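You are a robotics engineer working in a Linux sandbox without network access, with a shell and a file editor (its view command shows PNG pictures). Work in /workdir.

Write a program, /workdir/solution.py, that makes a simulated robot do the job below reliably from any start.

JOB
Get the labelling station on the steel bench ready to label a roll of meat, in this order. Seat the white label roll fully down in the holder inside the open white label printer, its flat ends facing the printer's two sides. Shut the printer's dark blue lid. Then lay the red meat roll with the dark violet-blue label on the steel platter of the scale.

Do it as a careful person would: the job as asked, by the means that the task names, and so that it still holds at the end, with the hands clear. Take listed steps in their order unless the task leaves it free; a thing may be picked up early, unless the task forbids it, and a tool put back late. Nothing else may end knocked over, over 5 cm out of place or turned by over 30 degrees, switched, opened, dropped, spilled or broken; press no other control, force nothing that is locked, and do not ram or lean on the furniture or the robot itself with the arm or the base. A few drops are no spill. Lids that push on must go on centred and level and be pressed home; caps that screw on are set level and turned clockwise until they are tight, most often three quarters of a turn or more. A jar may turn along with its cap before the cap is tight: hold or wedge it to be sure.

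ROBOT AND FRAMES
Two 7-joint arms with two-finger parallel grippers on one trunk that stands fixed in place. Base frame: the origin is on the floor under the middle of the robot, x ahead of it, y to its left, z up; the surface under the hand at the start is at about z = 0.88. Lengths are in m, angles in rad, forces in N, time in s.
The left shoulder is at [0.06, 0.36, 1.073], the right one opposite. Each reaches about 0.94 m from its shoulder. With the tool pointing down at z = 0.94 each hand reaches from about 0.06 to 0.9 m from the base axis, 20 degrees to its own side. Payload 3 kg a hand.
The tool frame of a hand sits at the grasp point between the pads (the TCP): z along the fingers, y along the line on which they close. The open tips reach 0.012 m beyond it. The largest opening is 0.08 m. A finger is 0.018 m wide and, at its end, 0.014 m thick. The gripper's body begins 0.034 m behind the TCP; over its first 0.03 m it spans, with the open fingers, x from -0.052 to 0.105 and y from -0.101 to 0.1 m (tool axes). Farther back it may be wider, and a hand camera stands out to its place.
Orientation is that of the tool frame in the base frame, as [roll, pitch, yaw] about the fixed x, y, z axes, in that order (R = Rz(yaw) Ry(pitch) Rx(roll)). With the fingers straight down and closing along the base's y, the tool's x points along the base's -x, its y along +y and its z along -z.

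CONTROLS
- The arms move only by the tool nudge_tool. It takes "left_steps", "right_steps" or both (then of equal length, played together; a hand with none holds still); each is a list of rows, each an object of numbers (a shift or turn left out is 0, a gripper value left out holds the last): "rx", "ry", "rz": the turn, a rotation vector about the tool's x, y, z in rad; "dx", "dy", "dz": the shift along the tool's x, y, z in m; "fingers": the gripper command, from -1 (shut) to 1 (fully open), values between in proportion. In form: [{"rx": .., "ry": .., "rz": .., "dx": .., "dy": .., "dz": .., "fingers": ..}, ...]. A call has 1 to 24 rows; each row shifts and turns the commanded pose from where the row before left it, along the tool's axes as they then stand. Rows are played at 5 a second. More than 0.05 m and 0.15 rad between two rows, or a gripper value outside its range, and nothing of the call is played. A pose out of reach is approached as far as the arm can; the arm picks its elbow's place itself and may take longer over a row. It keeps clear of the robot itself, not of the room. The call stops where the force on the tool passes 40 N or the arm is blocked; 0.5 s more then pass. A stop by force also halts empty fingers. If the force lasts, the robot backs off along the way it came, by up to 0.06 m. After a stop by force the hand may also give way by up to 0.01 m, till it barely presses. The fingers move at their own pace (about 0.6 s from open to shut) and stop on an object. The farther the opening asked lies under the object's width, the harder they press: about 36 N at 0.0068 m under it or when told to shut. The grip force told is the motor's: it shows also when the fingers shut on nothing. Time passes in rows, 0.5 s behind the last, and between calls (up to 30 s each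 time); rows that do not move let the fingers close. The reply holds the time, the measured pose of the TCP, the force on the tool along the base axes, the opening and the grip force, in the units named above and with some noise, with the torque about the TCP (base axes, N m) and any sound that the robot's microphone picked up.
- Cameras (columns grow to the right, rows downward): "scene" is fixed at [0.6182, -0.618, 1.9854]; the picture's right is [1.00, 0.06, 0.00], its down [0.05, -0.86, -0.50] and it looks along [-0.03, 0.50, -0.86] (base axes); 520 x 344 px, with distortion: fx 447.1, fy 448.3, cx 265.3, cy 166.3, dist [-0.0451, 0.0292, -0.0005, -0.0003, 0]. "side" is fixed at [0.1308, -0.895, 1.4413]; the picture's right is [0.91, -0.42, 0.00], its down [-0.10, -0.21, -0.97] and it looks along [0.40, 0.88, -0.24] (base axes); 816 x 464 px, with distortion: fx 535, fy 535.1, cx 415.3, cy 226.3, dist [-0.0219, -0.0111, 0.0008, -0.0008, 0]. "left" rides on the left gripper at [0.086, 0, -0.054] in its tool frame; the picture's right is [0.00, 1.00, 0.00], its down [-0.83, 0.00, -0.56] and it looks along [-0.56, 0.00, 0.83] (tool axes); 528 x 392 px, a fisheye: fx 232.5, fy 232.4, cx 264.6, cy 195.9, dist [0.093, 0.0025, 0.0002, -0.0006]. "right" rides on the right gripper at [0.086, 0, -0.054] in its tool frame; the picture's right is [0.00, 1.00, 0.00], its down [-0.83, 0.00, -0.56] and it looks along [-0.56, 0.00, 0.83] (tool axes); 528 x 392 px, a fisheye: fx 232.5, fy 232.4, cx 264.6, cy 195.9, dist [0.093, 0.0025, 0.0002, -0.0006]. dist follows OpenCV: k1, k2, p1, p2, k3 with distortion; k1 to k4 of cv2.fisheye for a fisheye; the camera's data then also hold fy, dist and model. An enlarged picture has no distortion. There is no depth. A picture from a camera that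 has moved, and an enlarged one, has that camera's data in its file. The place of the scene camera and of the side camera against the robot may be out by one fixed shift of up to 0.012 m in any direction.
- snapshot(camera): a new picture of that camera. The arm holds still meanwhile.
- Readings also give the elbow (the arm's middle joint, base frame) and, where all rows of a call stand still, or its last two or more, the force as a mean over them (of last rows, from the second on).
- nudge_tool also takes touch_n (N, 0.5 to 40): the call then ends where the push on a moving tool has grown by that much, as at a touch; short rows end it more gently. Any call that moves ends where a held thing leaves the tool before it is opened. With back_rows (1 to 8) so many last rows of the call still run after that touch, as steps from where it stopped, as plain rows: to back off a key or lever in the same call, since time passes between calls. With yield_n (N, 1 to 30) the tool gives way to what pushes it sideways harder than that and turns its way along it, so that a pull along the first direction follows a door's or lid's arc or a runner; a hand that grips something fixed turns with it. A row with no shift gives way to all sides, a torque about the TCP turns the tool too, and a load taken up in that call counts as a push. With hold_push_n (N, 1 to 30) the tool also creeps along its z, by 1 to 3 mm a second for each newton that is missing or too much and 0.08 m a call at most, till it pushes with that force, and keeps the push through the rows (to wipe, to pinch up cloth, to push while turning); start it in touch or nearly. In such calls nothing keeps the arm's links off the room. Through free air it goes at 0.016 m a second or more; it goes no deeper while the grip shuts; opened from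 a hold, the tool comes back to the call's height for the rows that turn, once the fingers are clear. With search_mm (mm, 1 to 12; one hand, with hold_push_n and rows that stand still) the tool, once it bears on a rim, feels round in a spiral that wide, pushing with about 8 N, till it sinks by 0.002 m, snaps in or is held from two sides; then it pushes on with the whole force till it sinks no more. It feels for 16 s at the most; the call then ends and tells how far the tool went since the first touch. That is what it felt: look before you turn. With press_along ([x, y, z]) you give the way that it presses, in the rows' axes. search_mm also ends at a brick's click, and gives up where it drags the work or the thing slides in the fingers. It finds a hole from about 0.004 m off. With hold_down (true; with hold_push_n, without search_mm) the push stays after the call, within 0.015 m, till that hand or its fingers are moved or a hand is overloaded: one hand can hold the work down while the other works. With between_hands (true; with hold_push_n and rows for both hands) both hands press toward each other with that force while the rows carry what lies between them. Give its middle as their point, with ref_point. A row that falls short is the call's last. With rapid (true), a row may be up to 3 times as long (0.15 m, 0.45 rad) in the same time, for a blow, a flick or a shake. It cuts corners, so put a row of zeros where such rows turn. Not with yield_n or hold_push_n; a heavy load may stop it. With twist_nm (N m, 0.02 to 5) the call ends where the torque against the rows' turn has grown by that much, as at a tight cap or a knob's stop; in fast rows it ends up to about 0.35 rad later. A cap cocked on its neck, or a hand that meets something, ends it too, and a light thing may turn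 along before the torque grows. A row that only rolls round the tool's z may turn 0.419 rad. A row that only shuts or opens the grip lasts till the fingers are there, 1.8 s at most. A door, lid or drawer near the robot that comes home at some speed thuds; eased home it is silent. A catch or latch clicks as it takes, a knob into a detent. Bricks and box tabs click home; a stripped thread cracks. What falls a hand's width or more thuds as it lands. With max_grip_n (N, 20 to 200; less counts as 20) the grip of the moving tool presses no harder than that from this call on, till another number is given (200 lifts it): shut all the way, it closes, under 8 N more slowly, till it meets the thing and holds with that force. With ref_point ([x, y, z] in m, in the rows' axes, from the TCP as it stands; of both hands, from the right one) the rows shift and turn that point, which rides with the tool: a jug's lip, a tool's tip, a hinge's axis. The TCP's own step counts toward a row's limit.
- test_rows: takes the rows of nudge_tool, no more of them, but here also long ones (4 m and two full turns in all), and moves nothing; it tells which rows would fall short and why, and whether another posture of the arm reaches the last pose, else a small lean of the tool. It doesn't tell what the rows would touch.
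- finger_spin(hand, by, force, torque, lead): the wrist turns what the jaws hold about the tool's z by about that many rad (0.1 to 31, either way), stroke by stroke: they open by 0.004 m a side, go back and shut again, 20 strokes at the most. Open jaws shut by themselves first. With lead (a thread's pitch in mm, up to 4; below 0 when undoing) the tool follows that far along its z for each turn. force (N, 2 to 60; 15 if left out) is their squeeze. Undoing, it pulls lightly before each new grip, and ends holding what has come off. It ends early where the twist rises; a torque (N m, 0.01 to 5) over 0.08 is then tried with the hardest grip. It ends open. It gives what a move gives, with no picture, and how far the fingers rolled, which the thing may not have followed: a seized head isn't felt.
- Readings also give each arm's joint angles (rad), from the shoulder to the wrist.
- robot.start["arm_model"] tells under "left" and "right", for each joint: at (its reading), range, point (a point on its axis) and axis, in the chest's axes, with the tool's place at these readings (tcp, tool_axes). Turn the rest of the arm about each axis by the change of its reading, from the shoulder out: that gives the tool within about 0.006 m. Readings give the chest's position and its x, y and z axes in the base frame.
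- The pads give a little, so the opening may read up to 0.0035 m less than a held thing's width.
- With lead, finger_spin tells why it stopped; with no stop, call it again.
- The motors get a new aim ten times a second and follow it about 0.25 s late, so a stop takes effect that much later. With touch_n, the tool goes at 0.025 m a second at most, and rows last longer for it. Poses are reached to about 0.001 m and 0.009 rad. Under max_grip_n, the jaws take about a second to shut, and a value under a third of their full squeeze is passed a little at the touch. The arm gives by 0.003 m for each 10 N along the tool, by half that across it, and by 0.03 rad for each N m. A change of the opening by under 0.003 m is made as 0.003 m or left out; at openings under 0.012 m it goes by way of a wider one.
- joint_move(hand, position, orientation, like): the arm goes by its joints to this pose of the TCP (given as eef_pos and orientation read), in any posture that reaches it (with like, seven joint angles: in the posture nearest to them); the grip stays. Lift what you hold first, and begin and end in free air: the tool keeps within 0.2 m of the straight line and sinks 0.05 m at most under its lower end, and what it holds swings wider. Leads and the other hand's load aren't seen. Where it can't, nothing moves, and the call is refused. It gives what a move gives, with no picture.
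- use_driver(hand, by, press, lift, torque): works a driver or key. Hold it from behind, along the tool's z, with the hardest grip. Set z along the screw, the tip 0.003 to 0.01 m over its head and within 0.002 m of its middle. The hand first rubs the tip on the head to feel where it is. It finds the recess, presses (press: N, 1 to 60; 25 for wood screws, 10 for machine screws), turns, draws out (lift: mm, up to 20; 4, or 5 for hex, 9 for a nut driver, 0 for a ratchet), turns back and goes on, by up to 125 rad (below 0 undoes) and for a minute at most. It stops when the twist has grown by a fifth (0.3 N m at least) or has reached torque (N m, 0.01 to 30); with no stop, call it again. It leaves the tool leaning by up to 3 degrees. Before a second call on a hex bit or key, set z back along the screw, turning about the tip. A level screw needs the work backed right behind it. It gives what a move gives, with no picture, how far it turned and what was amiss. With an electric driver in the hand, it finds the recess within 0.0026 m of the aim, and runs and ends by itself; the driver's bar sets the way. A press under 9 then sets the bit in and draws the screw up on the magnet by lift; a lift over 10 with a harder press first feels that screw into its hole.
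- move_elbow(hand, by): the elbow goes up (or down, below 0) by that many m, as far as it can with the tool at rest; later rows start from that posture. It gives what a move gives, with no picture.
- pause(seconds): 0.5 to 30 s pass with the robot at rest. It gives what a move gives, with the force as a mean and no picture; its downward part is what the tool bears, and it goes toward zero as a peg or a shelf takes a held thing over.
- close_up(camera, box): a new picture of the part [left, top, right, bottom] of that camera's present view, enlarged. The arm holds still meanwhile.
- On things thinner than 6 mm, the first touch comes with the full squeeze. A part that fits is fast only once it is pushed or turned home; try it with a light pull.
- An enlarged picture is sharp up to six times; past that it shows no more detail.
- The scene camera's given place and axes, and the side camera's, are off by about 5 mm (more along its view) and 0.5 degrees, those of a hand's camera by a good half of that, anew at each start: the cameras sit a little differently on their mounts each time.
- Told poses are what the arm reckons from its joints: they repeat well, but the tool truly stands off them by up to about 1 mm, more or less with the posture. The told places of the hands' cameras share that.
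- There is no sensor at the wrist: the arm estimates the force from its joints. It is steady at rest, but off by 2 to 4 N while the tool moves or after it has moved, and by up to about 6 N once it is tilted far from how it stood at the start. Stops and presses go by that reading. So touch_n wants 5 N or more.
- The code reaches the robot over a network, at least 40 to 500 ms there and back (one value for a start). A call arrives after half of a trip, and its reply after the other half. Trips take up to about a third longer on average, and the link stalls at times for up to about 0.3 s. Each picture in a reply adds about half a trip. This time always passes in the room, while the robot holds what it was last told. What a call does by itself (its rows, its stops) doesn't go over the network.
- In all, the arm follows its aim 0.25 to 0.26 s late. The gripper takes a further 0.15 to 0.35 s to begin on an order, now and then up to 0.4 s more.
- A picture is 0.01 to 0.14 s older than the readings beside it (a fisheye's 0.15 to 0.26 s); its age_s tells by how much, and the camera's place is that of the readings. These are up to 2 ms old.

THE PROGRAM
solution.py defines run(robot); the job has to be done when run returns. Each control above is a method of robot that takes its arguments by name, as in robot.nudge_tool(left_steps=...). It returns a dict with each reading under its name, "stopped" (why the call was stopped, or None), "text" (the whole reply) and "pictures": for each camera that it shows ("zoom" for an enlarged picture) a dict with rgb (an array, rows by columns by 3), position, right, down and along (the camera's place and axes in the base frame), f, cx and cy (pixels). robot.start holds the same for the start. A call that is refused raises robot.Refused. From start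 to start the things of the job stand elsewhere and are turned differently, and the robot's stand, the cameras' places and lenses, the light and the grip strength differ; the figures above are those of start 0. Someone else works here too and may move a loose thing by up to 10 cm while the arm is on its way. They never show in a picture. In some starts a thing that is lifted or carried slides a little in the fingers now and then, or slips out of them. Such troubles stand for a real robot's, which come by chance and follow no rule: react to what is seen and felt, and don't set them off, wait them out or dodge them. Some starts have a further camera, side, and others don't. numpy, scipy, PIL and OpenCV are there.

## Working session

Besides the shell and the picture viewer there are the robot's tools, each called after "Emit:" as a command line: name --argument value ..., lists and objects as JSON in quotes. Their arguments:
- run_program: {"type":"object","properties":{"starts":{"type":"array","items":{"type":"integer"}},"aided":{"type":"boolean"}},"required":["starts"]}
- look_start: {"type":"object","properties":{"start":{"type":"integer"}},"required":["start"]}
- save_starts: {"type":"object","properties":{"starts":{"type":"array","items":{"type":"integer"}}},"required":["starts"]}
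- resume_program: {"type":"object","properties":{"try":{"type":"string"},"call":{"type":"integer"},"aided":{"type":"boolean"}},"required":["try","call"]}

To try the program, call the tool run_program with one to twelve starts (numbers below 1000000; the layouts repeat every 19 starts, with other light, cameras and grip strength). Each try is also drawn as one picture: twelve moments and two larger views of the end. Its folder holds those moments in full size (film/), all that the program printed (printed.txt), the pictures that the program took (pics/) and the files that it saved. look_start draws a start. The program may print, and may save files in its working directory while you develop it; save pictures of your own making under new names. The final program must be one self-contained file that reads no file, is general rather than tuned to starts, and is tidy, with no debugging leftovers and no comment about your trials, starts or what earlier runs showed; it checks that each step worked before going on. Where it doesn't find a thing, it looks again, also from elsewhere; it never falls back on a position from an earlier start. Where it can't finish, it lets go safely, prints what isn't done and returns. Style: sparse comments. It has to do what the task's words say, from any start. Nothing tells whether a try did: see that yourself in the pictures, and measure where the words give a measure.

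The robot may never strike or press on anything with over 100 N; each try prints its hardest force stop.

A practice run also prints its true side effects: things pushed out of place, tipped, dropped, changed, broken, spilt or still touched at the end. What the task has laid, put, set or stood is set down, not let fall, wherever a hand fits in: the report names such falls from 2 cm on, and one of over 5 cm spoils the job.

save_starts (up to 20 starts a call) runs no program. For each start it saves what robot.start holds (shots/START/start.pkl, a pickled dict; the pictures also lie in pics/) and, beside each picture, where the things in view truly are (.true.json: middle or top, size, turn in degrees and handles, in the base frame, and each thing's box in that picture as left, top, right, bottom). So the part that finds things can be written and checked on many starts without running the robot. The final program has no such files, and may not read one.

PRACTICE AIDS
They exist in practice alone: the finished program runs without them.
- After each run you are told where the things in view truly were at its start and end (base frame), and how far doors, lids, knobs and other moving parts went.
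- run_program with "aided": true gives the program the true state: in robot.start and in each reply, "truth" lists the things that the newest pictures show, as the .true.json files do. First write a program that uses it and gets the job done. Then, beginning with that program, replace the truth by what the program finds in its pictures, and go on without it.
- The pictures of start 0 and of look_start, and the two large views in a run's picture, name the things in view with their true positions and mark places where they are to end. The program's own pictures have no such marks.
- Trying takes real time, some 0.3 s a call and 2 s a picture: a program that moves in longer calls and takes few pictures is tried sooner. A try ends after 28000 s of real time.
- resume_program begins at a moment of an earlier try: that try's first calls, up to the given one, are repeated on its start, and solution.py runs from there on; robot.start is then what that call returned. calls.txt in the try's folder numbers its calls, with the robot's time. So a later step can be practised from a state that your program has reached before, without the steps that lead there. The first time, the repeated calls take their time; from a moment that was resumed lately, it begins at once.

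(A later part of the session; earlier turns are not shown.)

```bash
cd /workdir && cmp solution.py /tmp/solution_before.py && cmp solution.py runs/017_start560021/solution.py && echo "solution.py identical to the one last run"; cat dev/moved.py; sed -n '/^class Job/,$p' solution.py | head -420
```

```text
solution.py identical to the one last run
import sys; sys.path.insert(0,'/workdir/dev')
from common import *
for d in sorted(glob.glob('/workdir/runs/%s'%sys.argv[1])):
    s=int(d.split('start')[1]); tp=tposes(load(s%19)[1]); out=[]
    for f in sorted(glob.glob(d+'/pics/*_zoom.json')):
        j=json.load(open(f)); im=cv2.imread(f[:-4]+'png'); h,w=im.shape[:2]
        ray=np.array(j['along'])+np.array(j['right'])*(w/2-j['cx'])/j['f']+np.array(j['down'])*(h/2-j['cy'])/j['f']
        p=np.array(j['position']); q=p+ray*(0.917-p[2])/ray[2]
        out.append(int(1e3*min(np.hypot(*(q-tp[k])[:2]) for k in('roll','meat'))))
    print(s,s%19,out)
class Job:
    LOOKOUTS = {"left": (0.4, 0.22, 0.04), "right": (-0.17, 0.0, 0.17)}

    def __init__(self, robot):
        self.robot = robot
        self.left, self.right = Arm(robot, "left", 1), Arm(robot, "right", -1)
        self.station = None
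        self.load = None
        self.bench_views = []

    def other(self, arm):
        return self.left if arm is self.right else self.right

    def use(self, arm):
        self.other(arm).park()
        return arm

    def on_printer(self, u, v, z, turn=0.0):
        return place(self.station.printer, (u, v, z)), down(self.station.printer[2] + turn)

    def find_station(self):
        start = self.robot.start
        views = [arm.view(start["pictures"][arm.hand]) for arm in (self.left, self.right)]
        views += [View(picture) for camera, picture in start["pictures"].items() if camera not in ("left", "right")]
        for x, z in ((0.34, 1.28), (0.45, 1.33), (0.36, 1.15)):
            for arm, y in ((self.left, 0.28), (self.right, -0.15)):
                arm.travel((x, y, z), down(0))
                views.append(arm.look())
            printer, scale = PRINTER.find(views), SCALE.find(views)
            if printer is not None and scale is not None:
                self.station = Station(printer, scale)
                return
        raise Failure("the printer and the scale were not both found")

    def measure_printer(self):
        arm = self.use(self.right)
        for attempt in range(3):
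            views = []
            for u, v, z, turn in ((-0.04, -0.01, 1.13, np.pi / 2), (-0.08, 0.04, 1.15, -0.8), (0, 0, 1.17, 0), (0, 0, 1.08, 0)):
                arm.travel(*self.on_printer(u, v, z + 0.02 * attempt, turn))
                views.append(arm.look())
            pose = PRINTER.find(views)
            if pose is not None:
                self.station.printer, mount_error, agreement = fit_well(views, pose)
                if agreement > 0.7:
                    arm.mount_error = mount_error
                    return
        raise Failure("the printer's well could not be measured")

    def search(self, arm, thing, attempt):
        """Look the bench over from several places, and from others if that doesn't show the thing."""
        rounds = [(arm, 0.34, 1.22), (arm, 0.42, 1.14), (self.other(arm), 0.34, 1.22), (arm, 0.44, 1.29)]
        matches = []
        for looker, x, z in rounds[attempt % 2:]:
            self.use(looker).open()
            self.bench_views = []
            for y in self.LOOKOUTS[looker.hand]:
                looker.travel((x, y, z), down(0))
                self.bench_views.append(looker.look())
            matches.append(thing.locate(self.bench_views))
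            if matches[-1][0] > SURE_MATCH:
                break
        score, pose = max(matches, key=lambda match: match[0])
        if score < FAIR_MATCH:
            raise Failure(f"the {thing.name} was not found")
        return pose

    def choose_grip(self, wanted, thing, pose):
        """The arm and the style for taking the thing; the other arm only where the wanted one can't."""
        options = []
        for arm, style in itertools.product((wanted, self.other(wanted)), thing.styles):
            position, axes = thing.grip(pose, style)
            cost = arm.strain(position, axes) + abs(style[1]) + 3 * style[2] + 1.5 * (arm is not wanted)
            options.append((cost + 10 * thing.cramped(pose, style), arm, style))
        for _, arm, style in sorted(options, key=lambda option: option[0])[:16]:
            position, axes = thing.grip(pose, style)
            if self.use(arm).can((position - 0.14 * axes[:, 2], axes), (position, axes), (at_height(position, CRUISE), axes)):
                return arm, style
        raise Failure(f"the {thing.name} is out of reach")

    def roll_clear(self, arm, thing, pose):
        """Roll the thing away from the printer or the scale under the fingertips, to make room for a grip."""
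        ways = heading(pose[2] + np.array([-np.pi, np.pi]) / 2)
        way = min(ways, key=lambda way: (self.station.support(pose + 0.07 * way, 0.01), way[0]))
        start = thing.middles(pose) + (thing.radius + 0.012) * UP - 0.014 * way
        axes = min((down(pose[2] + flip) for flip in (0, np.pi)), key=lambda axes: arm.strain(start, axes))
        if self.station.crowds(start, axes):
            raise Failure(f"there is no room for the hand at the {thing.name}")
        arm.rise()
        arm.play([{"fingers": -0.65}, {}, {}])
        arm.travel(start + 0.03 * UP, axes)
        if arm.feel_down(start, axes, 7):
            arm.go((arm.pose[0] + 0.056 * way, axes), step=0.004, hold_push_n=8)
        arm.go((arm.pose[0] + 0.03 * UP, axes), step=0.005)
        arm.open()

    def approach(self, wanted, thing, pose):
        """Bring a hand close over the thing, following it if it has been moved. None if it is lost."""
        for attempt in range(4):
            arm, style = self.choose_grip(wanted, thing, pose)
            if attempt and thing.cramped(pose, style):
                self.roll_clear(arm, thing, pose)
                break
            for move, back in ((arm.travel, 0.14), (lambda *goal: arm.go(goal, step=0.03), 0.058)):
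                position, axes = thing.grip(pose, style)
                move(position - back * axes[:, 2], axes)
                expected = pose
                score, pose = thing.locate(arm.inspect(thing.middles(pose), thing.half + 0.035), expected)
                if score < FAIR_MATCH:
                    thing.missed_at.append(expected)
                    return None
                pose[2] = wrap(pose[2], expected[2], np.pi)
                if not alike(pose, expected) or thing.cramped(pose, style):
                    break
            else:
                return arm, style, pose
        return None

    def pick(self, wanted, thing, pose):
        """True once the wanted arm has lifted the thing. The other arm lays it within that one's reach."""
        plan = self.approach(wanted, thing, pose)
        if plan is None:
            return False
        arm, style, pose = plan
        position, axes = thing.grip(pose, style)
        arm.go((position - 0.058 * axes[:, 2], axes), step=0.02)
        if not arm.go((position, axes), touch_n=10):
            return False
        arm.close(thing.squeeze)
        if not arm.holds(0.045):
            thing.missed_at.append(pose)
            arm.open()
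            return False
        self.load = arm, thing, style[2], pose
        if not self.carry(at_height(position, max(position[2] + 0.03, thing.carry_height)), axes):
            return False
        if arm is wanted:
            return True
        spots = grid(np.arange(0.3, 0.43, 0.03), np.arange(-0.05, 0.25, 0.03), pose[2])
        spots = spots[self.station.support(spots, 0.1) == BENCH]
        self.lay(spots, [10 * thing.clutter(self.bench_views, spot, 0.04) + 2 * apart(spot, pose)
                         + min(wanted.strain(*thing.grip(spot, (flip, 0, 0))) for flip in (0, np.pi)) for spot in spots])
        return False

    def still_held(self):
        arm, thing = self.load[:2]
        if not arm.holds(0.02):
            print(f"the {thing.name} slipped out of the fingers")
            self.load = None
            arm.settle(2)
        return self.load is not None

    def carry(self, position, axes):
        """False if the load slipped out on the way."""
        arm, thing = self.load[:2]
        for _ in range(3):
            arrived = arm.go((position, axes), step=0.025)
            if not self.still_held():
                return False
            if arrived:
                return True
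        raise Failure(f"the {thing.name} could not be carried to its place")

    def lay(self, spots, costs):
        """Set the load down on the best spot in reach and let go. False if it slipped out first."""
        arm, thing, pitch, _ = self.load
        grips = [(cost + 0.3 * abs(tilt), thing.grip(spot, (flip, tilt, pitch)))
                 for spot, cost in zip(spots, costs) for flip, tilt in grid([0, np.pi], [0, -0.2, 0.2])]
        for _, (position, axes) in sorted(grips, key=lambda grip: grip[0] + arm.strain(*grip[1]))[:20]:
            over = at_height(position, max(arm.pose[0][2], position[2] + 0.03))
            if arm.can((over, axes), (position - 0.012 * UP, axes)):
                break
        else:
            raise Failure(f"no place for the {thing.name} is in reach")
        if not (self.carry(over, axes) and self.carry(position + 0.03 * UP, axes)):
            return False
        supported = arm.feel_down(position, axes, 7)
        if not self.still_held():
            return False
        if not supported:
            raise Failure(f"nothing was felt under the {thing.name}")
        arm.open()
        self.load = None
        arm.go((position - 0.06 * axes[:, 2], axes), step=0.015)
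        return True

    def roll_is_seated(self):
        arm = self.use(self.right)
        arm.rise()
        arm.open()
        middles = grid(np.arange(-0.008, 0.009, 0.002), np.arange(-0.004, 0.005, 0.001), np.arange(0.946, 0.99, 0.002))
        for u, z in ((0, CRUISE), (0.02, 1.16)):
            arm.travel(*self.on_printer(u, 0, z))
            middle = clearest_roll(arm.look(), place(self.station.printer, middles), arm.pose[1][:, 1])
            if middle is not None and middle[2] < SEAT + 0.01:
                return True
        return False

    def insert_roll(self):
        """Lower the held roll between the holder's cheeks, shifting it a little where it catches."""
        arm, roll, _, origin = self.load
        for u, v in ((0, 0), (0, 0.003), (0, -0.003), (0.004, 0), (-0.004, 0)):
            if not (self.carry(at_height(arm.pose[0], CRUISE), arm.pose[1]) and self.carry(*self.on_printer(0, 0, CRUISE))):
                return
            view, (position, axes) = arm.look(), arm.pose
            offsets = grid(np.arange(-0.025, 0.025, 0.001), [-0.001, 0, 0.001], np.arange(0.012, 0.058, 0.001))
            middle = clearest_roll(view, position + offsets @ axes.T, axes[:, 1])
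            offset = (0, 0, roll.depth) if middle is None else (middle - position) @ axes * (1, 0, 1)
            seat, axes = self.on_printer(u, v, SEAT)
            seat -= axes @ offset
            for height, limits in ((0.094, {}), (0.058, {"touch_n": 12}), (0.056, {})):
                if not arm.go((seat + height * UP, axes), step=0.01, **limits):
                    break
            else:
                arm.feel_down(seat, axes, 12)
            if not self.still_held():
                return
            if arm.pose[0][2] < seat[2] + 0.008:
                arm.open(0.068)
                self.load = None
                arm.go((at_height(seat, CRUISE), axes), touch_n=15)
                return
        if self.carry(*self.on_printer(0, 0, CRUISE)):
            self.lay([origin], [0])
        self.measure_printer()

    def seat_roll(self):
        self.measure_printer()
        roll = LabelRoll(self.station)
        for attempt in range(TRIES):
            if self.pick(self.right, roll, self.search(self.right, roll, attempt)):
                self.insert_roll()
                if self.roll_is_seated():
                    return
        raise Failure("the label roll could not be seated")

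    def behind_lid(self, degrees, gap=0.0):
        """The hand's pose with its shut fingertips on the lid's top face, leaning where the lid is steep."""
        lean = np.radians(np.interp(degrees, [70, 105], [0, 28]))
        radius = np.interp(degrees, [45, 85, 105], [0.23, 0.242, 0.258])
        angle = np.radians(degrees)
        out = max(LID_HALF_THICK, 0.004 + (TAB_END - radius) * np.tan(max(0, angle + lean - np.pi / 2)))
        axes = down(self.station.printer[2], -lean)
        return place(self.station.printer, on_lid(angle, (radius, 0, out + gap))) - axes @ (0.009, 0, 0.012), axes

    def swing_lid(self, degrees):
        """Get the fingertips behind the lid and lead it down along its arc."""
        arm = self.right
        position, axes = self.behind_lid(degrees, 0.014)
        way = [self.on_printer(-0.02, 0, 1.2)] if arm.pose[0][2] < 1.2 else []
        if not arm.go(*way, (self.on_printer(0.04, 0, 1.305)[0], axes), (at_height(position, 1.305), axes)):
            raise Failure("the hand could not get over the lid")
        if arm.go((position, axes), touch_n=10):
            arm.go(*[self.behind_lid(a) for a in np.arange(degrees, 6, -6)], self.behind_lid(4), step=0.02)

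    def shut_lid(self):
        arm = self.use(self.right)
        degrees = np.degrees(LID_OPEN)
        for attempt, force in enumerate((22, 27, 30, 30)):
            arm.close()
            arm.clicked = False
            if degrees > 25:
                self.swing_lid(min(degrees + 25, np.degrees(LID_OPEN)))
            else:
                arm.go(self.on_printer(-0.12, 0, 1.15))
                arm.go(self.on_printer(-0.12, 0, 1.045), step=0.015)
            if arm.pose[0][2] < 1.07:
                arm.go(self.on_printer(-0.12, 0, 1.016 - 0.002 * attempt), step=0.0013, touch_n=force)
            pressed_home = arm.pose[0][2] < 1.03
            arm.rise(1.32)
            arm.open()
            arm.travel(*self.on_printer(-0.12, 0, 1.3))
            degrees = np.degrees(lid_angle(arm.look(), self.station.printer))
            if pressed_home and degrees < 25 and (arm.clicked or attempt > 1):
                return
        raise Failure("the lid did not latch")

    def look_at_platter(self):
        arm = self.use(self.left)
        x, y, _ = self.station.scale
        arm.open()
        arm.travel((min(x - 0.14, 0.64), y + 0.03, 1.2), down(0))
        view = arm.look()
        scale = SCALE.find([view])
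        if scale is not None:
            self.station.scale = scale
        return view

    def meat_is_weighed(self, meat, view):
        """True if the meat roll lies wholly on the platter and stays there."""
        _, first = meat.locate([view])
        self.left.settle(2)
        score, pose = meat.locate([self.left.look()], first)
        if score < FAIR_MATCH or apart(pose, first) > 0.005:
            return False
        ends = local(self.station.scale, place(pose, grid([-MEAT_HALF, MEAT_HALF], [-0.02, 0.02], 0)))
        return bool(np.all(np.abs(ends[:, :2]) < PLATTER_HALF))

    def lay_meat(self):
        meat = MeatRoll(self.station)
        view = self.look_at_platter()
        for attempt in range(TRIES):
            scale = self.station.scale
            spots = place(scale, grid(np.linspace(-0.085, 0.085, 11), np.linspace(-0.04, 0.04, 5), scale[2] + np.pi / 2))
            costs = [3 * apart(spot, scale) + 20 * meat.clutter([view], spot, 0.0) for spot in spots]
            if self.pick(self.left, meat, self.search(self.left, meat, attempt)):
                self.lay(spots, costs)
                view = self.look_at_platter()
                if self.meat_is_weighed(meat, view):
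                    return
        raise Failure("the meat roll could not be laid on the platter")

    def withdraw(self):
        """Put back what is held and take the hands away."""
        try:
            if self.load:
                arm, _, _, origin = self.load
                if self.carry(at_height(arm.pose[0], CRUISE), arm.pose[1]):
                    self.lay([origin], [0])
            for arm in (self.left, self.right):
                arm.rise(1.3)
        except (Failure, self.robot.Refused) as error:
            print(f"could not withdraw: {error}")


def run(robot):
    job = Job(robot)
    steps = {"seat the label roll": job.seat_roll, "shut the lid": job.shut_lid, "lay the meat roll on the scale": job.lay_meat}
    left_to_do = list(steps)
    try:
        job.find_station()
        for name, step in steps.items():
            step()
            left_to_do.remove(name)
        print("all done")
    except (Failure, robot.Refused) as error:
        print(f"{error}; not done: {', '.join(left_to_do)}")
        job.withdraw()
```

```bash
cd /workdir && for s in 50018 560021 340037 670051 77795; do echo "== $s"; awk '{printf "%s:%s ", $1, substr($4,1,5)}' runs/017_start$s/calls.txt; echo; done; ls runs/017_start560021/pics | head -80
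```

```text
== 50018
1:nudge 2:pause 3:snaps 4:nudge 5:pause 6:snaps 7:nudge 8:nudge 9:pause 10:snaps 11:nudge 12:pause 13:snaps 14:nudge 15:pause 16:snaps 17:nudge 18:pause 19:snaps 20:nudge 21:pause 22:snaps 23:nudge 24:pause 25:snaps 26:nudge 27:pause 28:snaps 29:test_ 30:nudge 31:pause 32:snaps 33:close 34:nudge 35:pause 36:snaps 37:close 38:nudge 39:nudge 40:nudge 41:pause 42:nudge 43:pause 44:nudge 45:pause 46:nudge 47:pause 48:pause 49:snaps 50:nudge 51:nudge 52:nudge 53:nudge 54:pause 55:nudge 56:nudge 57:nudge 58:nudge 59:pause 60:snaps 61:nudge 62:nudge 63:nudge 64:nudge 65:nudge 66:nudge 67:nudge 68:nudge 69:nudge 70:pause 71:snaps 72:nudge 73:nudge 74:pause 75:snaps 76:nudge 77:pause 78:snaps 79:nudge 80:pause 81:snaps 82:nudge 83:pause 84:snaps 85:test_ 86:nudge 87:pause 88:snaps 89:close 90:nudge 91:pause 92:snaps 93:close 94:nudge 95:nudge 96:nudge 97:pause 98:nudge 99:pause 100:test_ 101:nudge 102:pause 103:nudge 104:pause 105:nudge 106:pause 107:nudge 108:nudge 109:nudge 110:nudge 111:pause 112:snaps 113:pause 114:pause 115:snaps 
== 560021
1:nudge 2:pause 3:snaps 4:nudge 5:pause 6:snaps 7:nudge 8:nudge 9:pause 10:snaps 11:nudge 12:pause 13:snaps 14:nudge 15:pause 16:snaps 17:nudge 18:pause 19:snaps 20:nudge 21:pause 22:snaps 23:nudge 24:pause 25:snaps 26:nudge 27:pause 28:snaps 29:test_ 30:nudge 31:pause 32:snaps 33:close 34:nudge 35:pause 36:snaps 37:close 38:test_ 39:nudge 40:nudge 41:pause 42:snaps 43:close 44:nudge 45:pause 46:snaps 47:close 48:nudge 49:nudge 50:nudge 51:pause 52:nudge 53:pause 54:nudge 55:pause 56:nudge 57:pause 58:pause 59:snaps 60:nudge 61:nudge 62:nudge 63:nudge 64:pause 65:nudge 66:nudge 67:nudge 68:nudge 69:pause 70:snaps 71:nudge 72:nudge 73:nudge 74:nudge 75:nudge 76:nudge 77:nudge 78:nudge 79:nudge 80:pause 81:snaps 82:nudge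 83:nudge 84:pause 85:snaps 86:nudge 87:pause 88:snaps 89:nudge 90:pause 91:snaps 92:nudge 93:pause 94:snaps 95:test_ 96:nudge 97:pause 98:snaps 99:close 100:nudge 101:pause 102:snaps 103:close 104:nudge 105:nudge 106:nudge 107:pause 108:nudge 109:pause 110:test_ 111:nudge 112:pause 113:nudge 114:pause 115:nudge 116:pause 117:nudge 118:nudge 119:nudge 120:nudge 121:pause 122:snaps 123:pause 124:pause 125:snaps 
== 340037
1:nudge 2:pause 3:snaps 4:nudge 5:pause 6:snaps 7:nudge 8:nudge 9:pause 10:snaps 11:nudge 12:pause 13:snaps 14:nudge 15:pause 16:snaps 17:nudge 18:pause 19:snaps 20:nudge 21:pause 22:snaps 23:nudge 24:pause 25:snaps 26:nudge 27:pause 28:snaps 29:test_ 30:nudge 31:nudge 32:pause 33:snaps 34:close 35:test_ 36:nudge 37:pause 38:snaps 39:close 40:test_ 41:nudge 42:pause 43:snaps 44:close 45:nudge 46:pause 47:snaps 48:close 49:nudge 50:nudge 51:nudge 52:pause 53:nudge 54:pause 55:nudge 56:pause 57:nudge 58:nudge 59:pause 60:pause 61:snaps 62:nudge 63:nudge 64:nudge 65:nudge 66:pause 67:nudge 68:nudge 69:nudge 70:nudge 71:pause 72:snaps 73:nudge 74:nudge 75:nudge 76:nudge 77:nudge 78:nudge 79:nudge 80:nudge 81:nudge 82:pause 83:snaps 84:nudge 85:nudge 86:pause 87:snaps 88:nudge 89:pause 90:snaps 91:nudge 92:pause 93:snaps 94:nudge 95:pause 96:snaps 97:test_ 98:nudge 99:pause 100:snaps 101:close 102:nudge 103:pause 104:snaps 105:close 106:nudge 107:nudge 108:nudge 109:pause 110:nudge 111:pause 112:test_ 113:nudge 114:pause 115:nudge 116:pause 117:nudge 118:pause 119:nudge 120:nudge 121:nudge 122:nudge 123:pause 124:snaps 125:pause 126:pause 127:snaps 
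== 670051
1:nudge 2:pause 3:snaps 4:nudge 5:pause 6:snaps 7:nudge 8:nudge 9:pause 10:snaps 11:nudge 12:pause 13:snaps 14:nudge 15:pause 16:snaps 17:nudge 18:pause 19:snaps 20:nudge 21:pause 22:snaps 23:nudge 24:pause 25:snaps 26:nudge 27:pause 28:snaps 29:test_ 30:nudge 31:nudge 32:pause 33:snaps 34:close 35:nudge 36:pause 37:snaps 38:close 39:nudge 40:nudge 41:nudge 42:pause 43:nudge 44:pause 45:nudge 46:pause 47:nudge 48:nudge 49:pause 50:pause 51:snaps 52:nudge 53:nudge 54:nudge 55:nudge 56:pause 57:nudge 58:nudge 59:nudge 60:nudge 61:pause 62:snaps 63:nudge 64:nudge 65:nudge 66:nudge 67:nudge 68:nudge 69:nudge 70:nudge 71:nudge 72:pause 73:snaps 74:nudge 75:nudge 76:pause 77:snaps 78:nudge 79:pause 80:snaps 81:nudge 82:pause 83:snaps 84:nudge 85:pause 86:snaps 87:test_ 88:nudge 89:pause 90:snaps 91:close 92:nudge 93:pause 94:snaps 95:close 96:nudge 97:nudge 98:nudge 99:pause 100:nudge 101:pause 102:test_ 103:nudge 104:pause 105:nudge 106:pause 107:nudge 108:pause 109:nudge 110:nudge 111:nudge 112:nudge 113:pause 114:snaps 115:pause 116:pause 117:snaps 
== 77795
1:nudge 2:pause 3:snaps 4:nudge 5:pause 6:snaps 7:nudge 8:nudge 9:pause 10:snaps 11:nudge 12:pause 13:snaps 14:nudge 15:pause 16:snaps 17:nudge 18:pause 19:snaps 20:nudge 21:pause 22:snaps 23:nudge 24:pause 25:snaps 26:nudge 27:pause 28:snaps 29:test_ 30:nudge 31:pause 32:snaps 33:close 34:nudge 35:pause 36:snaps 37:close 38:nudge 39:nudge 40:nudge 41:pause 42:nudge 43:pause 44:nudge 45:pause 46:nudge 47:pause 48:pause 49:snaps 50:nudge 51:nudge 52:nudge 53:nudge 54:pause 55:nudge 56:nudge 57:nudge 58:nudge 59:pause 60:snaps 61:nudge 62:nudge 63:nudge 64:nudge 65:nudge 66:nudge 67:nudge 68:nudge 69:nudge 70:pause 71:snaps 72:nudge 73:nudge 74:pause 75:snaps 76:nudge 77:pause 78:snaps 79:nudge 80:pause 81:snaps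 82:nudge 83:pause 84:snaps 85:nudge 86:test_ 87:nudge 88:pause 89:snaps 90:close 91:nudge 92:pause 93:snaps 94:close 95:nudge 96:nudge 97:nudge 98:pause 99:nudge 100:pause 101:test_ 102:nudge 103:pause 104:nudge 105:pause 106:nudge 107:pause 108:nudge 109:nudge 110:nudge 111:nudge 112:nudge 113:pause 114:snaps 115:nudge 116:pause 117:snaps 118:nudge 119:pause 120:snaps 121:test_ 122:nudge 123:pause 124:snaps 125:close 126:nudge 127:pause 128:snaps 129:close 130:nudge 131:nudge 132:nudge 133:pause 134:nudge 135:pause 136:test_ 137:nudge 138:pause 139:nudge 140:pause 141:nudge 142:pause 143:nudge 144:nudge 145:nudge 146:nudge 147:pause 148:snaps 149:pause 150:pause 151:snaps 
000_left.json
000_left.png
000_right.json
000_right.png
000_scene.json
000_scene.png
000_side.json
000_side.png
003_left.json
003_left.png
007_right.json
007_right.png
012_right.json
012_right.png
016_right.json
016_right.png
019_right.json
019_right.png
023_right.json
023_right.png
026_right.json
026_right.png
030_right.json
030_right.png
033_right.json
033_right.png
038_right.json
038_right.png
039_zoom.json
039_zoom.png
043_right.json
043_right.png
044_zoom.json
044_zoom.png
050_right.json
050_right.png
051_zoom.json
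051_zoom.png
054_right.json
054_right.png
055_zoom.json
055_zoom.png
070_right.json
070_right.png
084_right.json
084_right.png
100_right.json
100_right.png
105_left.json
105_left.png
108_left.json
108_left.png
112_left.json
112_left.png
115_left.json
115_left.png
120_left.json
120_left.png
121_zoom.json
121_zoom.png
124_left.json
124_left.png
125_zoom.json
125_zoom.png
148_left.json
148_left.png
151_left.json
151_left.png
```

```bash
cd /workdir && ls runs/017_start77795/pics | grep png | tr '\n' ' '; echo; cat dev/mont.py; sed -n '/^class Arm/,/^class /p' solution.py | head -190; sed -n 60,152p runs/017_start77795/calls.txt | tr '\n' ';'
```

```text
000_left.png 000_right.png 000_scene.png 000_side.png 003_left.png 007_right.png 012_right.png 016_right.png 020_right.png 023_right.png 027_right.png 031_right.png 034_right.png 039_right.png 040_zoom.png 044_right.png 045_zoom.png 060_right.png 074_right.png 089_right.png 094_left.png 098_left.png 101_left.png 105_left.png 111_right.png 112_zoom.png 116_right.png 117_zoom.png 140_left.png 144_left.png 147_left.png 152_left.png 153_zoom.png 156_left.png 157_zoom.png 179_left.png 182_left.png 
import cv2,sys,glob,numpy as np
def mont(fs,out='/workdir/dev/m.png',cols=3,W=528,H=400):
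    ims=[]
    for f in fs:
        im=cv2.imread(f) if isinstance(f,str) else f
        k=min(W/im.shape[1],H/im.shape[0])
        if abs(k-1)>0.03: im=cv2.resize(im,None,fx=k,fy=k,interpolation=cv2.INTER_AREA if k<1 else cv2.INTER_CUBIC)
        c=np.zeros((H,W,3),np.uint8); im=im[:H,:W]; c[:im.shape[0],:im.shape[1]]=im
        if isinstance(f,str): cv2.putText(c,f.split('/')[-1][:-4],(3,16),0,0.5,(0,0,255),1)
        ims.append(c)
    while len(ims)%cols: ims.append(ims[0]*0)
    cv2.imwrite(out,np.vstack([np.hstack(ims[i:i+cols]) for i in range(0,len(ims),cols)]))
if __name__=='__main__':
    fs=[f for f in sorted(glob.glob(sys.argv[1]+'/pics/*.png')) if '000_' not in f]
    if len(sys.argv)>2: fs=fs[int(sys.argv[2]):int(sys.argv[3])]
    mont(fs)
class Arm:
    """One arm and its camera. A pose of the hand is (position, axes)."""

    def __init__(self, robot, hand, side):
        self.robot, self.hand, self.side, self.reply = robot, hand, side, robot.start
        self.shoulder = np.array([0.06, 0.36 * side, 1.073])
        self.mount_error = np.zeros(6)
        self.stopped, self.clicked = None, False

    @property
    def pose(self):
        position, angles = self.reply[f"{self.hand}_eef_pos"], self.reply[f"{self.hand}_orientation"]
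        return np.array(position), Rot.from_euler("xyz", angles).as_matrix()

    @property
    def width(self):
        return self.reply[f"{self.hand}_width"]

    def view(self, picture):
        return View(picture, self.pose, self.width).remount(self.mount_error)

    def settle(self, seconds=0.5):
        self.reply = self.robot.pause(seconds=seconds)

    def look(self):
        self.settle()
        return self.view(self.robot.snapshot(camera=self.hand)["pictures"][self.hand])

    def inspect(self, point, reach):
        """The whole view and an enlargement round a point; that one has its own exposure, so white paper shows."""
        view = self.look()
        half = reach * view.focal[0] / np.linalg.norm(point - view.position)
        box = np.clip(view.project(point) + [[-half], [half]], 0, view.rgb.shape[1::-1])
        zoom = self.robot.close_up(camera=self.hand, box=np.int32(box).ravel().tolist())["pictures"]["zoom"]
        return [view, self.view(rescaled(zoom, 1.2 * view.focal[0]))]

    def easy_yaw(self, position):
        x, y, _ = position - self.shoulder
        return np.arctan2(y, x) - self.side * np.pi / 4

    def yaw_and_lean(self, position, axes):
        """The yaw is taken round the middle of the wrist's range, so that no path turns through its stop."""
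        lean = unit(np.cross(-UP, axes[:, 2])) * np.arccos(np.clip(-axes[2, 2], -1, 1))
        x, y, _ = Rot.from_rotvec(-lean).apply(-axes[:, 0])
        return np.r_[wrap(np.arctan2(y, x), self.easy_yaw(position)), lean]

    def strain(self, position, axes):
        """A cost that grows as the elbow gets folded or stretched and the wrist twisted."""
        wrist = position - 0.207 * axes[:, 2] - self.shoulder
        span = np.hypot(wrist @ axes[:, 2], np.linalg.norm(wrist @ axes[:, :2]) - 0.088)
        twist = self.yaw_and_lean(position, axes)[0] - self.easy_yaw(position)
        return 30 * max(0, 0.235 - span, span - 0.675) + 0.1 * twist ** 2

    def rows(self, poses, step, turn):
        rows = []
        position, axes = self.pose
        start = np.r_[position, self.yaw_and_lean(position, axes)]
        for pose in poses:
            goal = np.r_[pose[0], self.yaw_and_lean(*pose)]
            way = goal - start
            count = int(max(np.linalg.norm(way[:3]) / step, (abs(way[3]) + np.linalg.norm(way[4:])) / turn)) + 1
            for state in np.linspace(start, goal, count + 1)[1:]:
                turned = Rot.from_rotvec(state[4:]).as_matrix() @ down(state[3])
                values = np.r_[(state[:3] - position) @ axes, Rot.from_matrix(axes.T @ turned).as_rotvec()]
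                rows.append(dict(zip(("dx", "dy", "dz", "rx", "ry", "rz"), values.tolist())))
                position, axes = state[:3], turned
            start = goal
        return rows

    def play(self, rows, **limits):
        for first in range(0, len(rows), 24):
            self.reply = self.robot.nudge_tool(**{f"{self.hand}_steps": rows[first:first + 24]}, **limits)
            self.stopped = self.reply["stopped"]
            self.clicked |= "click" in str(self.reply.get("heard"))
            if self.stopped:
                break

    def go(self, *poses, step=0.045, **limits):
        """True if the hand got to the last pose."""
        self.play(self.rows(poses, step, 0.14), **limits)
        return not self.stopped and np.linalg.norm(self.pose[0] - poses[-1][0]) < 0.008

    def can(self, *poses):
        return "every row is in reach" in self.robot.test_rows(**{f"{self.hand}_steps": self.rows(poses, 0.4, 1.0)})

    def rise(self, height=CRUISE):
        position, axes = self.pose
        if position[2] < height - 0.03:
            self.go((at_height(position, height), axes), step=0.03)

    def travel(self, position, axes):
        """Move the empty hand by a way that is above the things on the bench."""
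        self.rise()
        arrived = self.go((at_height(position, max(position[2], CRUISE)), axes), (np.array(position), axes))
        if self.stopped:
            raise Failure(f"the {self.hand} arm was stopped: {self.stopped}")
        return arrived

    def park(self):
        spot = np.array([0.36, 0.58 * self.side, 1.3])
        if np.linalg.norm(self.pose[0] - spot) > 0.05:
            self.travel(spot, down(0))

    def open(self, width=0.08):
        if self.width < width - 0.002:
            self.play([{"fingers": width / 0.04 - 1}, {}, {}])

    def close(self, squeeze=200):
        self.play([{"fingers": -1}, {}, {}, {}, {}], max_grip_n=squeeze)

    def holds(self, least):
        self.settle()
        return least < self.width < 0.071

    def feel_down(self, position, axes, force):
        """Lower the hand toward a pose until it bears on something; True if it does."""
        for _ in range(4):
            before = self.pose[0][2]
            self.go((position - 0.012 * UP, axes), step=0.004, touch_n=force)
            after = self.pose[0][2]
            if not self.stopped or after < position[2] + 0.005 or after > before - 0.003:
                break
        return bool(self.stopped)


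class Job:
60 99.9 s snapshot;61 103.0 s nudge_tool;62 106.2 s nudge_tool;63 108.8 s nudge_tool;64 114.4 s nudge_tool;65 117.5 s nudge_tool;66 122.6 s nudge_tool;67 125.4 s nudge_tool;68 127.5 s nudge_tool;69 128.8 s nudge_tool;70 130.2 s pause;71 130.5 s snapshot;72 133.6 s nudge_tool;73 137.2 s nudge_tool;74 138.6 s pause;75 139.0 s snapshot;76 142.2 s nudge_tool;77 143.5 s pause;78 143.9 s snapshot;79 145.9 s nudge_tool;80 147.3 s pause;81 147.6 s snapshot;82 149.9 s nudge_tool;83 151.2 s pause;84 151.6 s snapshot;85 161.1 s nudge_tool;86 161.5 s test_rows;87 166.7 s nudge_tool;88 168.1 s pause;89 168.4 s snapshot;90 169.0 s close_up;91 171.2 s nudge_tool;92 172.6 s pause;93 172.9 s snapshot;94 173.5 s close_up;95 175.6 s nudge_tool;96 178.8 s nudge_tool;97 181.2 s nudge_tool;98 182.6 s pause;99 184.7 s nudge_tool;100 186.1 s pause;101 186.5 s test_rows;102 188.7 s nudge_tool;103 190.2 s pause;104 192.0 s nudge_tool;105 193.4 s pause;106 196.3 s nudge_tool;107 197.6 s pause;108 199.3 s nudge_tool;109 201.1 s nudge_tool;110 203.1 s nudge_tool;111 208.1 s nudge_tool;112 210.3 s nudge_tool;113 211.7 s pause;114 212.0 s snapshot;115 214.4 s nudge_tool;116 215.8 s pause;117 216.1 s snapshot;118 218.3 s nudge_tool;119 219.7 s pause;120 220.0 s snapshot;121 226.0 s test_rows;122 228.8 s nudge_tool;123 230.2 s pause;124 230.6 s snapshot;125 231.1 s close_up;126 233.3 s nudge_tool;127 234.7 s pause;128 235.0 s snapshot;129 235.6 s close_up;130 237.7 s nudge_tool;131 241.0 s nudge_tool;132 243.4 s nudge_tool;133 244.8 s pause;134 246.9 s nudge_tool;135 248.2 s pause;136 248.6 s test_rows;137 252.5 s nudge_tool;138 253.9 s pause;139 254.9 s nudge_tool;140 256.3 s pause;141 259.2 s nudge_tool;142 260.6 s pause;143 262.5 s nudge_tool;144 264.3 s nudge_tool;145 265.5 s nudge_tool;146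 268.8 s nudge_tool;147 270.1 s pause;148 270.5 s snapshot;149 275.4 s pause;150 276.8 s pause;151 277.1 s snapshot;
```

View /workdir/runs/017_start77795/film.png

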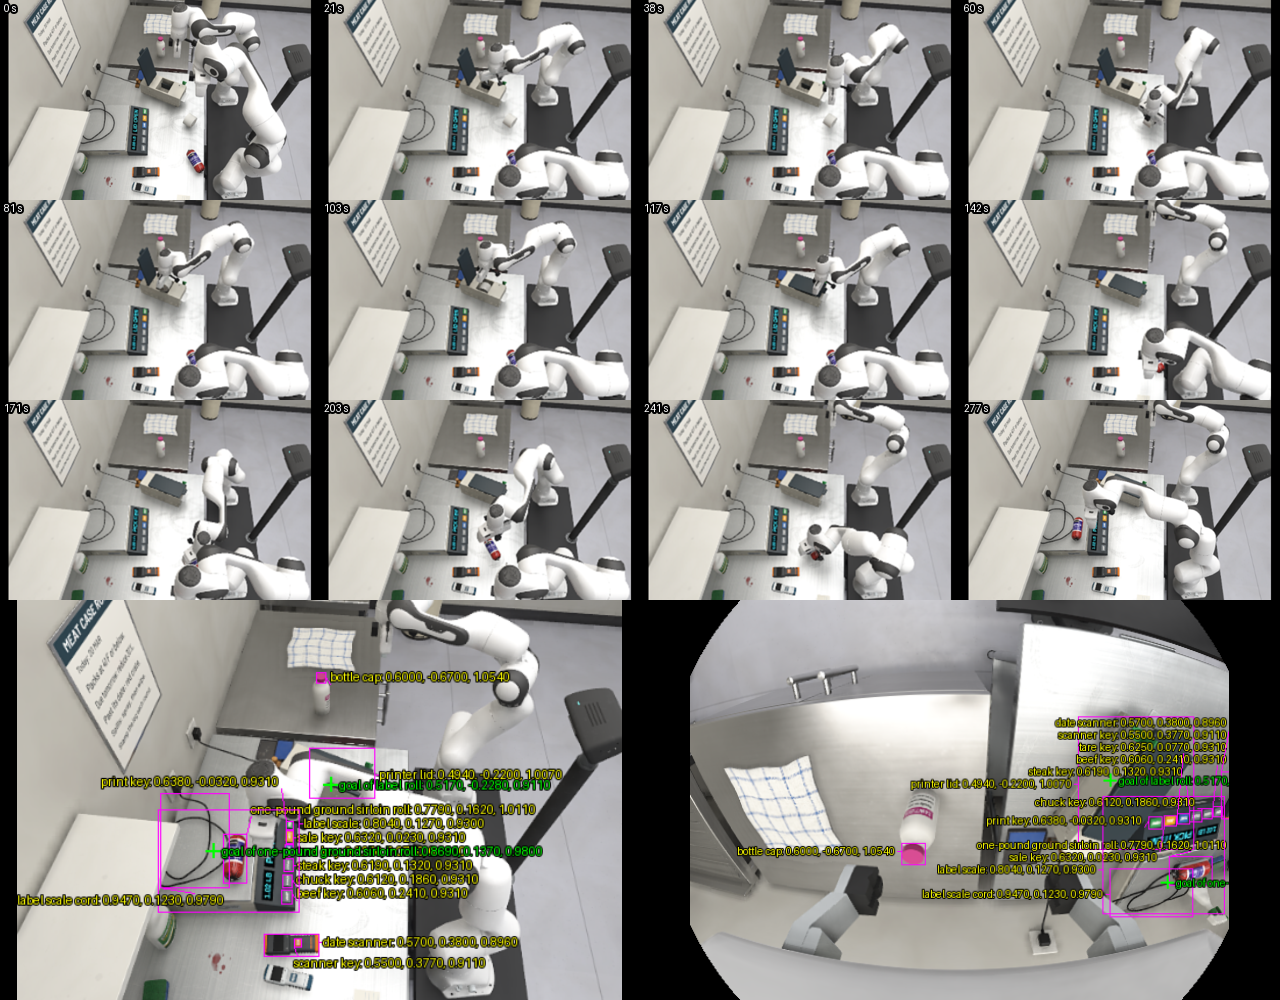

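View /workdir/runs/017_start560021/film.png

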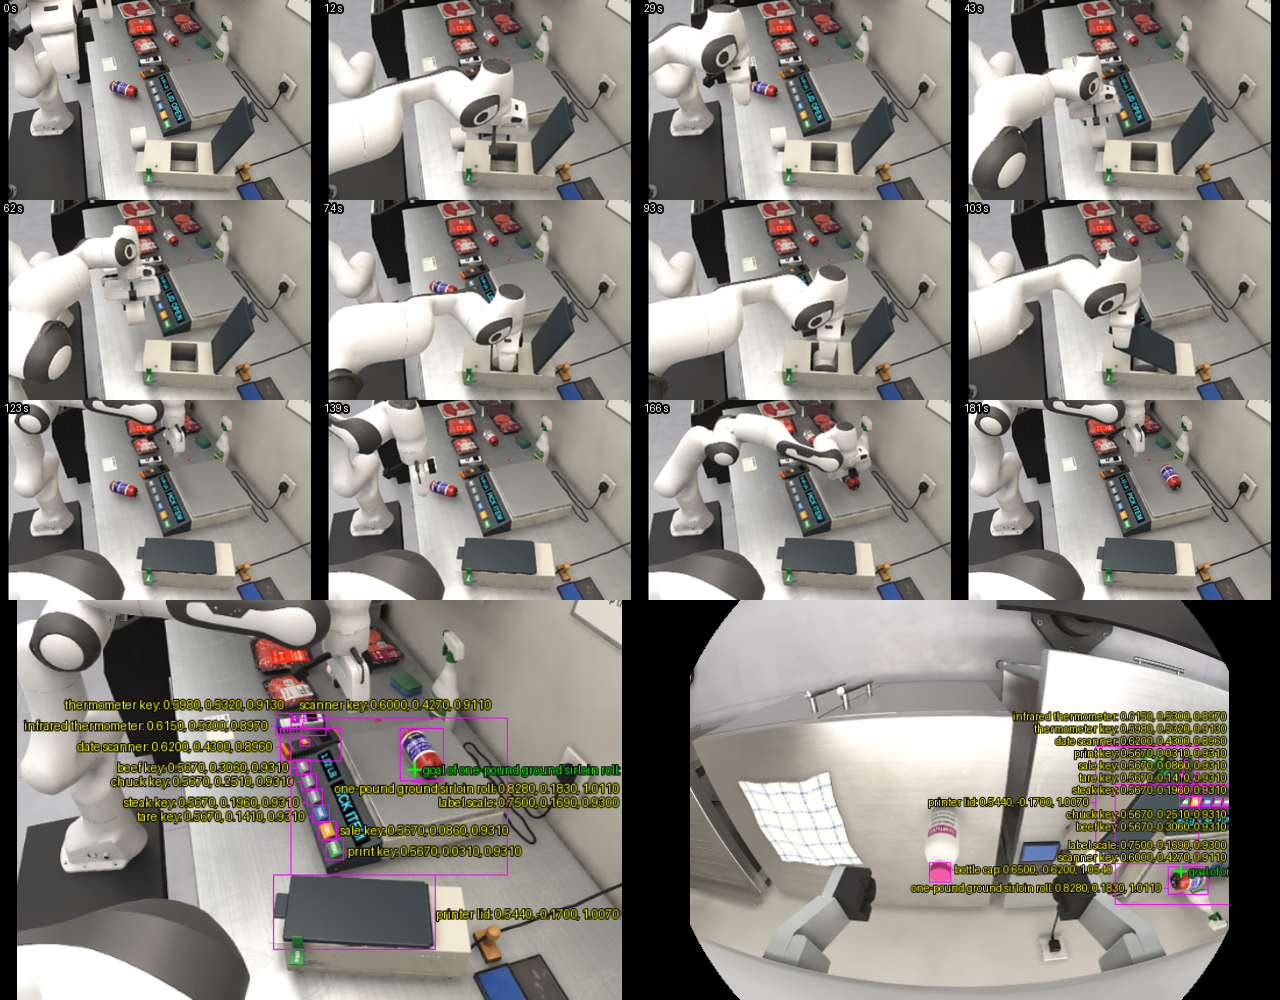

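```bash
cd /workdir && cp solution.py dev/final_run017.py && cat > solution.py <<'EOF'
def run(robot):
    print(robot.start.get("stopped"))
    print(robot.start.get("heard"))
    print(robot.start["right_eef_pos"], robot.start["right_contact_force"])
    print(robot.start["text"][:500])
EOF
```

```text
(no output)
```

Emit:
resume_program --try "017_start560021" --call 76

```text
start 560021: the program ran to its end; ended at 110 s after 0 calls; force stops 1, the hardest at 40 N; side effects: printer lid is still touched; picture: runs/018_start560021/film.png
truly, at the start (base frame, m): label roll middle [0.434, 0.003, 0.923], turned 174.0 degrees; label bay top [0.567, -0.178, 0.911], turned -110.0 degrees; printer lid middle [0.695, -0.225, 1.131], turned to 105.0 degrees (shut 0.0, open 105.0); one-pound ground sirloin roll middle [0.424, 0.326, 0.911], turned -40.0 degrees; scale platter top [0.816, 0.171, 0.98], turned -90.0 degrees
truly, at the end (base frame, m): label roll middle [0.571, -0.179, 0.956], turned 71.0 degrees; printer lid middle [0.544, -0.17, 1.007], turned to 0.1 degrees (shut 0.0, open 105.0); one-pound ground sirloin roll middle [0.424, 0.326, 0.911], turned -40.0 degrees; scale platter top [0.816, 0.171, 0.98], turned -90.0 degrees; lid release middle [0.429, -0.209, 0.997], turned to -0.0 degrees (shut 0.0, open 14.0); label printer middle [0.563, -0.181, 0.94], turned -110.0 degrees; print key middle [0.567, 0.031, 0.931], slid to -0.0 (shut 0.0, open 0.002); sale key middle [0.567, 0.086, 0.931], slid to -0.0 (shut 0.0, open 0.002); right drawer middle [0.447, -0.06, 0.745], slid to 0.0 (shut 0.0, open 0.4); tare key middle [0.567, 0.141, 0.931], slid to -0.0 (shut 0.0, open 0.002); steak key middle [0.567, 0.196, 0.931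], slid to -0.0 (shut 0.0, open 0.002); rubber stamp middle [0.79, -0.252, 0.918], turned -93.0 degrees; chuck key middle [0.567, 0.251, 0.931], slid to -0.0 (shut 0.0, open 0.002); log card middle [0.38, 0.6, 0.88], turned -90.0 degrees; ink pad middle [0.81, -0.35, 0.888], turned -90.0 degrees
truly, parts that move: printer lid turns from 0 (shut) to 105 (open) degrees: 105 at the start, 0.1 to 105 on the way, 0.1 at the end; beef key slides from 0 (shut) to 2 (open) mm: -0 at the start, -0 to -0 on the way, -0 at the end; chuck key slides from 0 (shut) to 2 (open) mm: -0 at the start, -0 to -0 on the way, -0 at the end; steak key slides from 0 (shut) to 2 (open) mm: -0 at the start, -0 to -0 on the way, -0 at the end; tare key slides from 0 (shut) to 2 (open) mm: -0 at the start, -0 to -0 on the way, -0 at the end; lid release turns from 0 (shut) to 14 (open) degrees: -0 at the start, -0 to 5.1 on the way, -0 at the end; print key slides from 0 (shut) to 2 (open) mm: -0 at the start, -0 to -0 on the way, -0 at the end; sale key slides from 0 (shut) to 2 (open) mm: -0 at the start, -0 to -0 on the way, -0 at the end
stopped in row 16 (right hand): the force on the tool passed its limit at 40 N (the readings are from after the stop); the commanded pose is now the measured one
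click
[0.4548, -0.1362, 1.026] [-0.6, -0.2, 1.5]
clock: 109.7
left_eef_pos: [0.3597, 0.5799, 1.3]
left_orientation: [3.141, 0.0, 3.141]
left_contact_force: [-0.1, 0.4, -0.4]
left_torque: [-0.15, -0.12, -0.13]
left_width: 0.0799
left_gripper_force: 0.0
left_joint angles: [0.26, -0.689, -0.557, 1.988, -0.347, 1.752, -0.253]
left_elbow: [-0.0712, 0.4401, 1.3611]
right_eef_pos: [0.4548, -0.1362, 1.026]
right_orientation: [-3.14, 0.002, 2.791]
right_contact_force: [-0.6, -0.2, 1.5]
right_torque: [0.1, 0.03, 0.08]
right_width: 0.0
right_gripper_forc
```

```bash
cd /workdir && cp dev/final_run017.py solution.py && cmp solution.py runs/017_start560021/solution.py && echo restored && ls runs | tail -3
```

```text
restored
017_start890016
017_start990017
018_start560021
```

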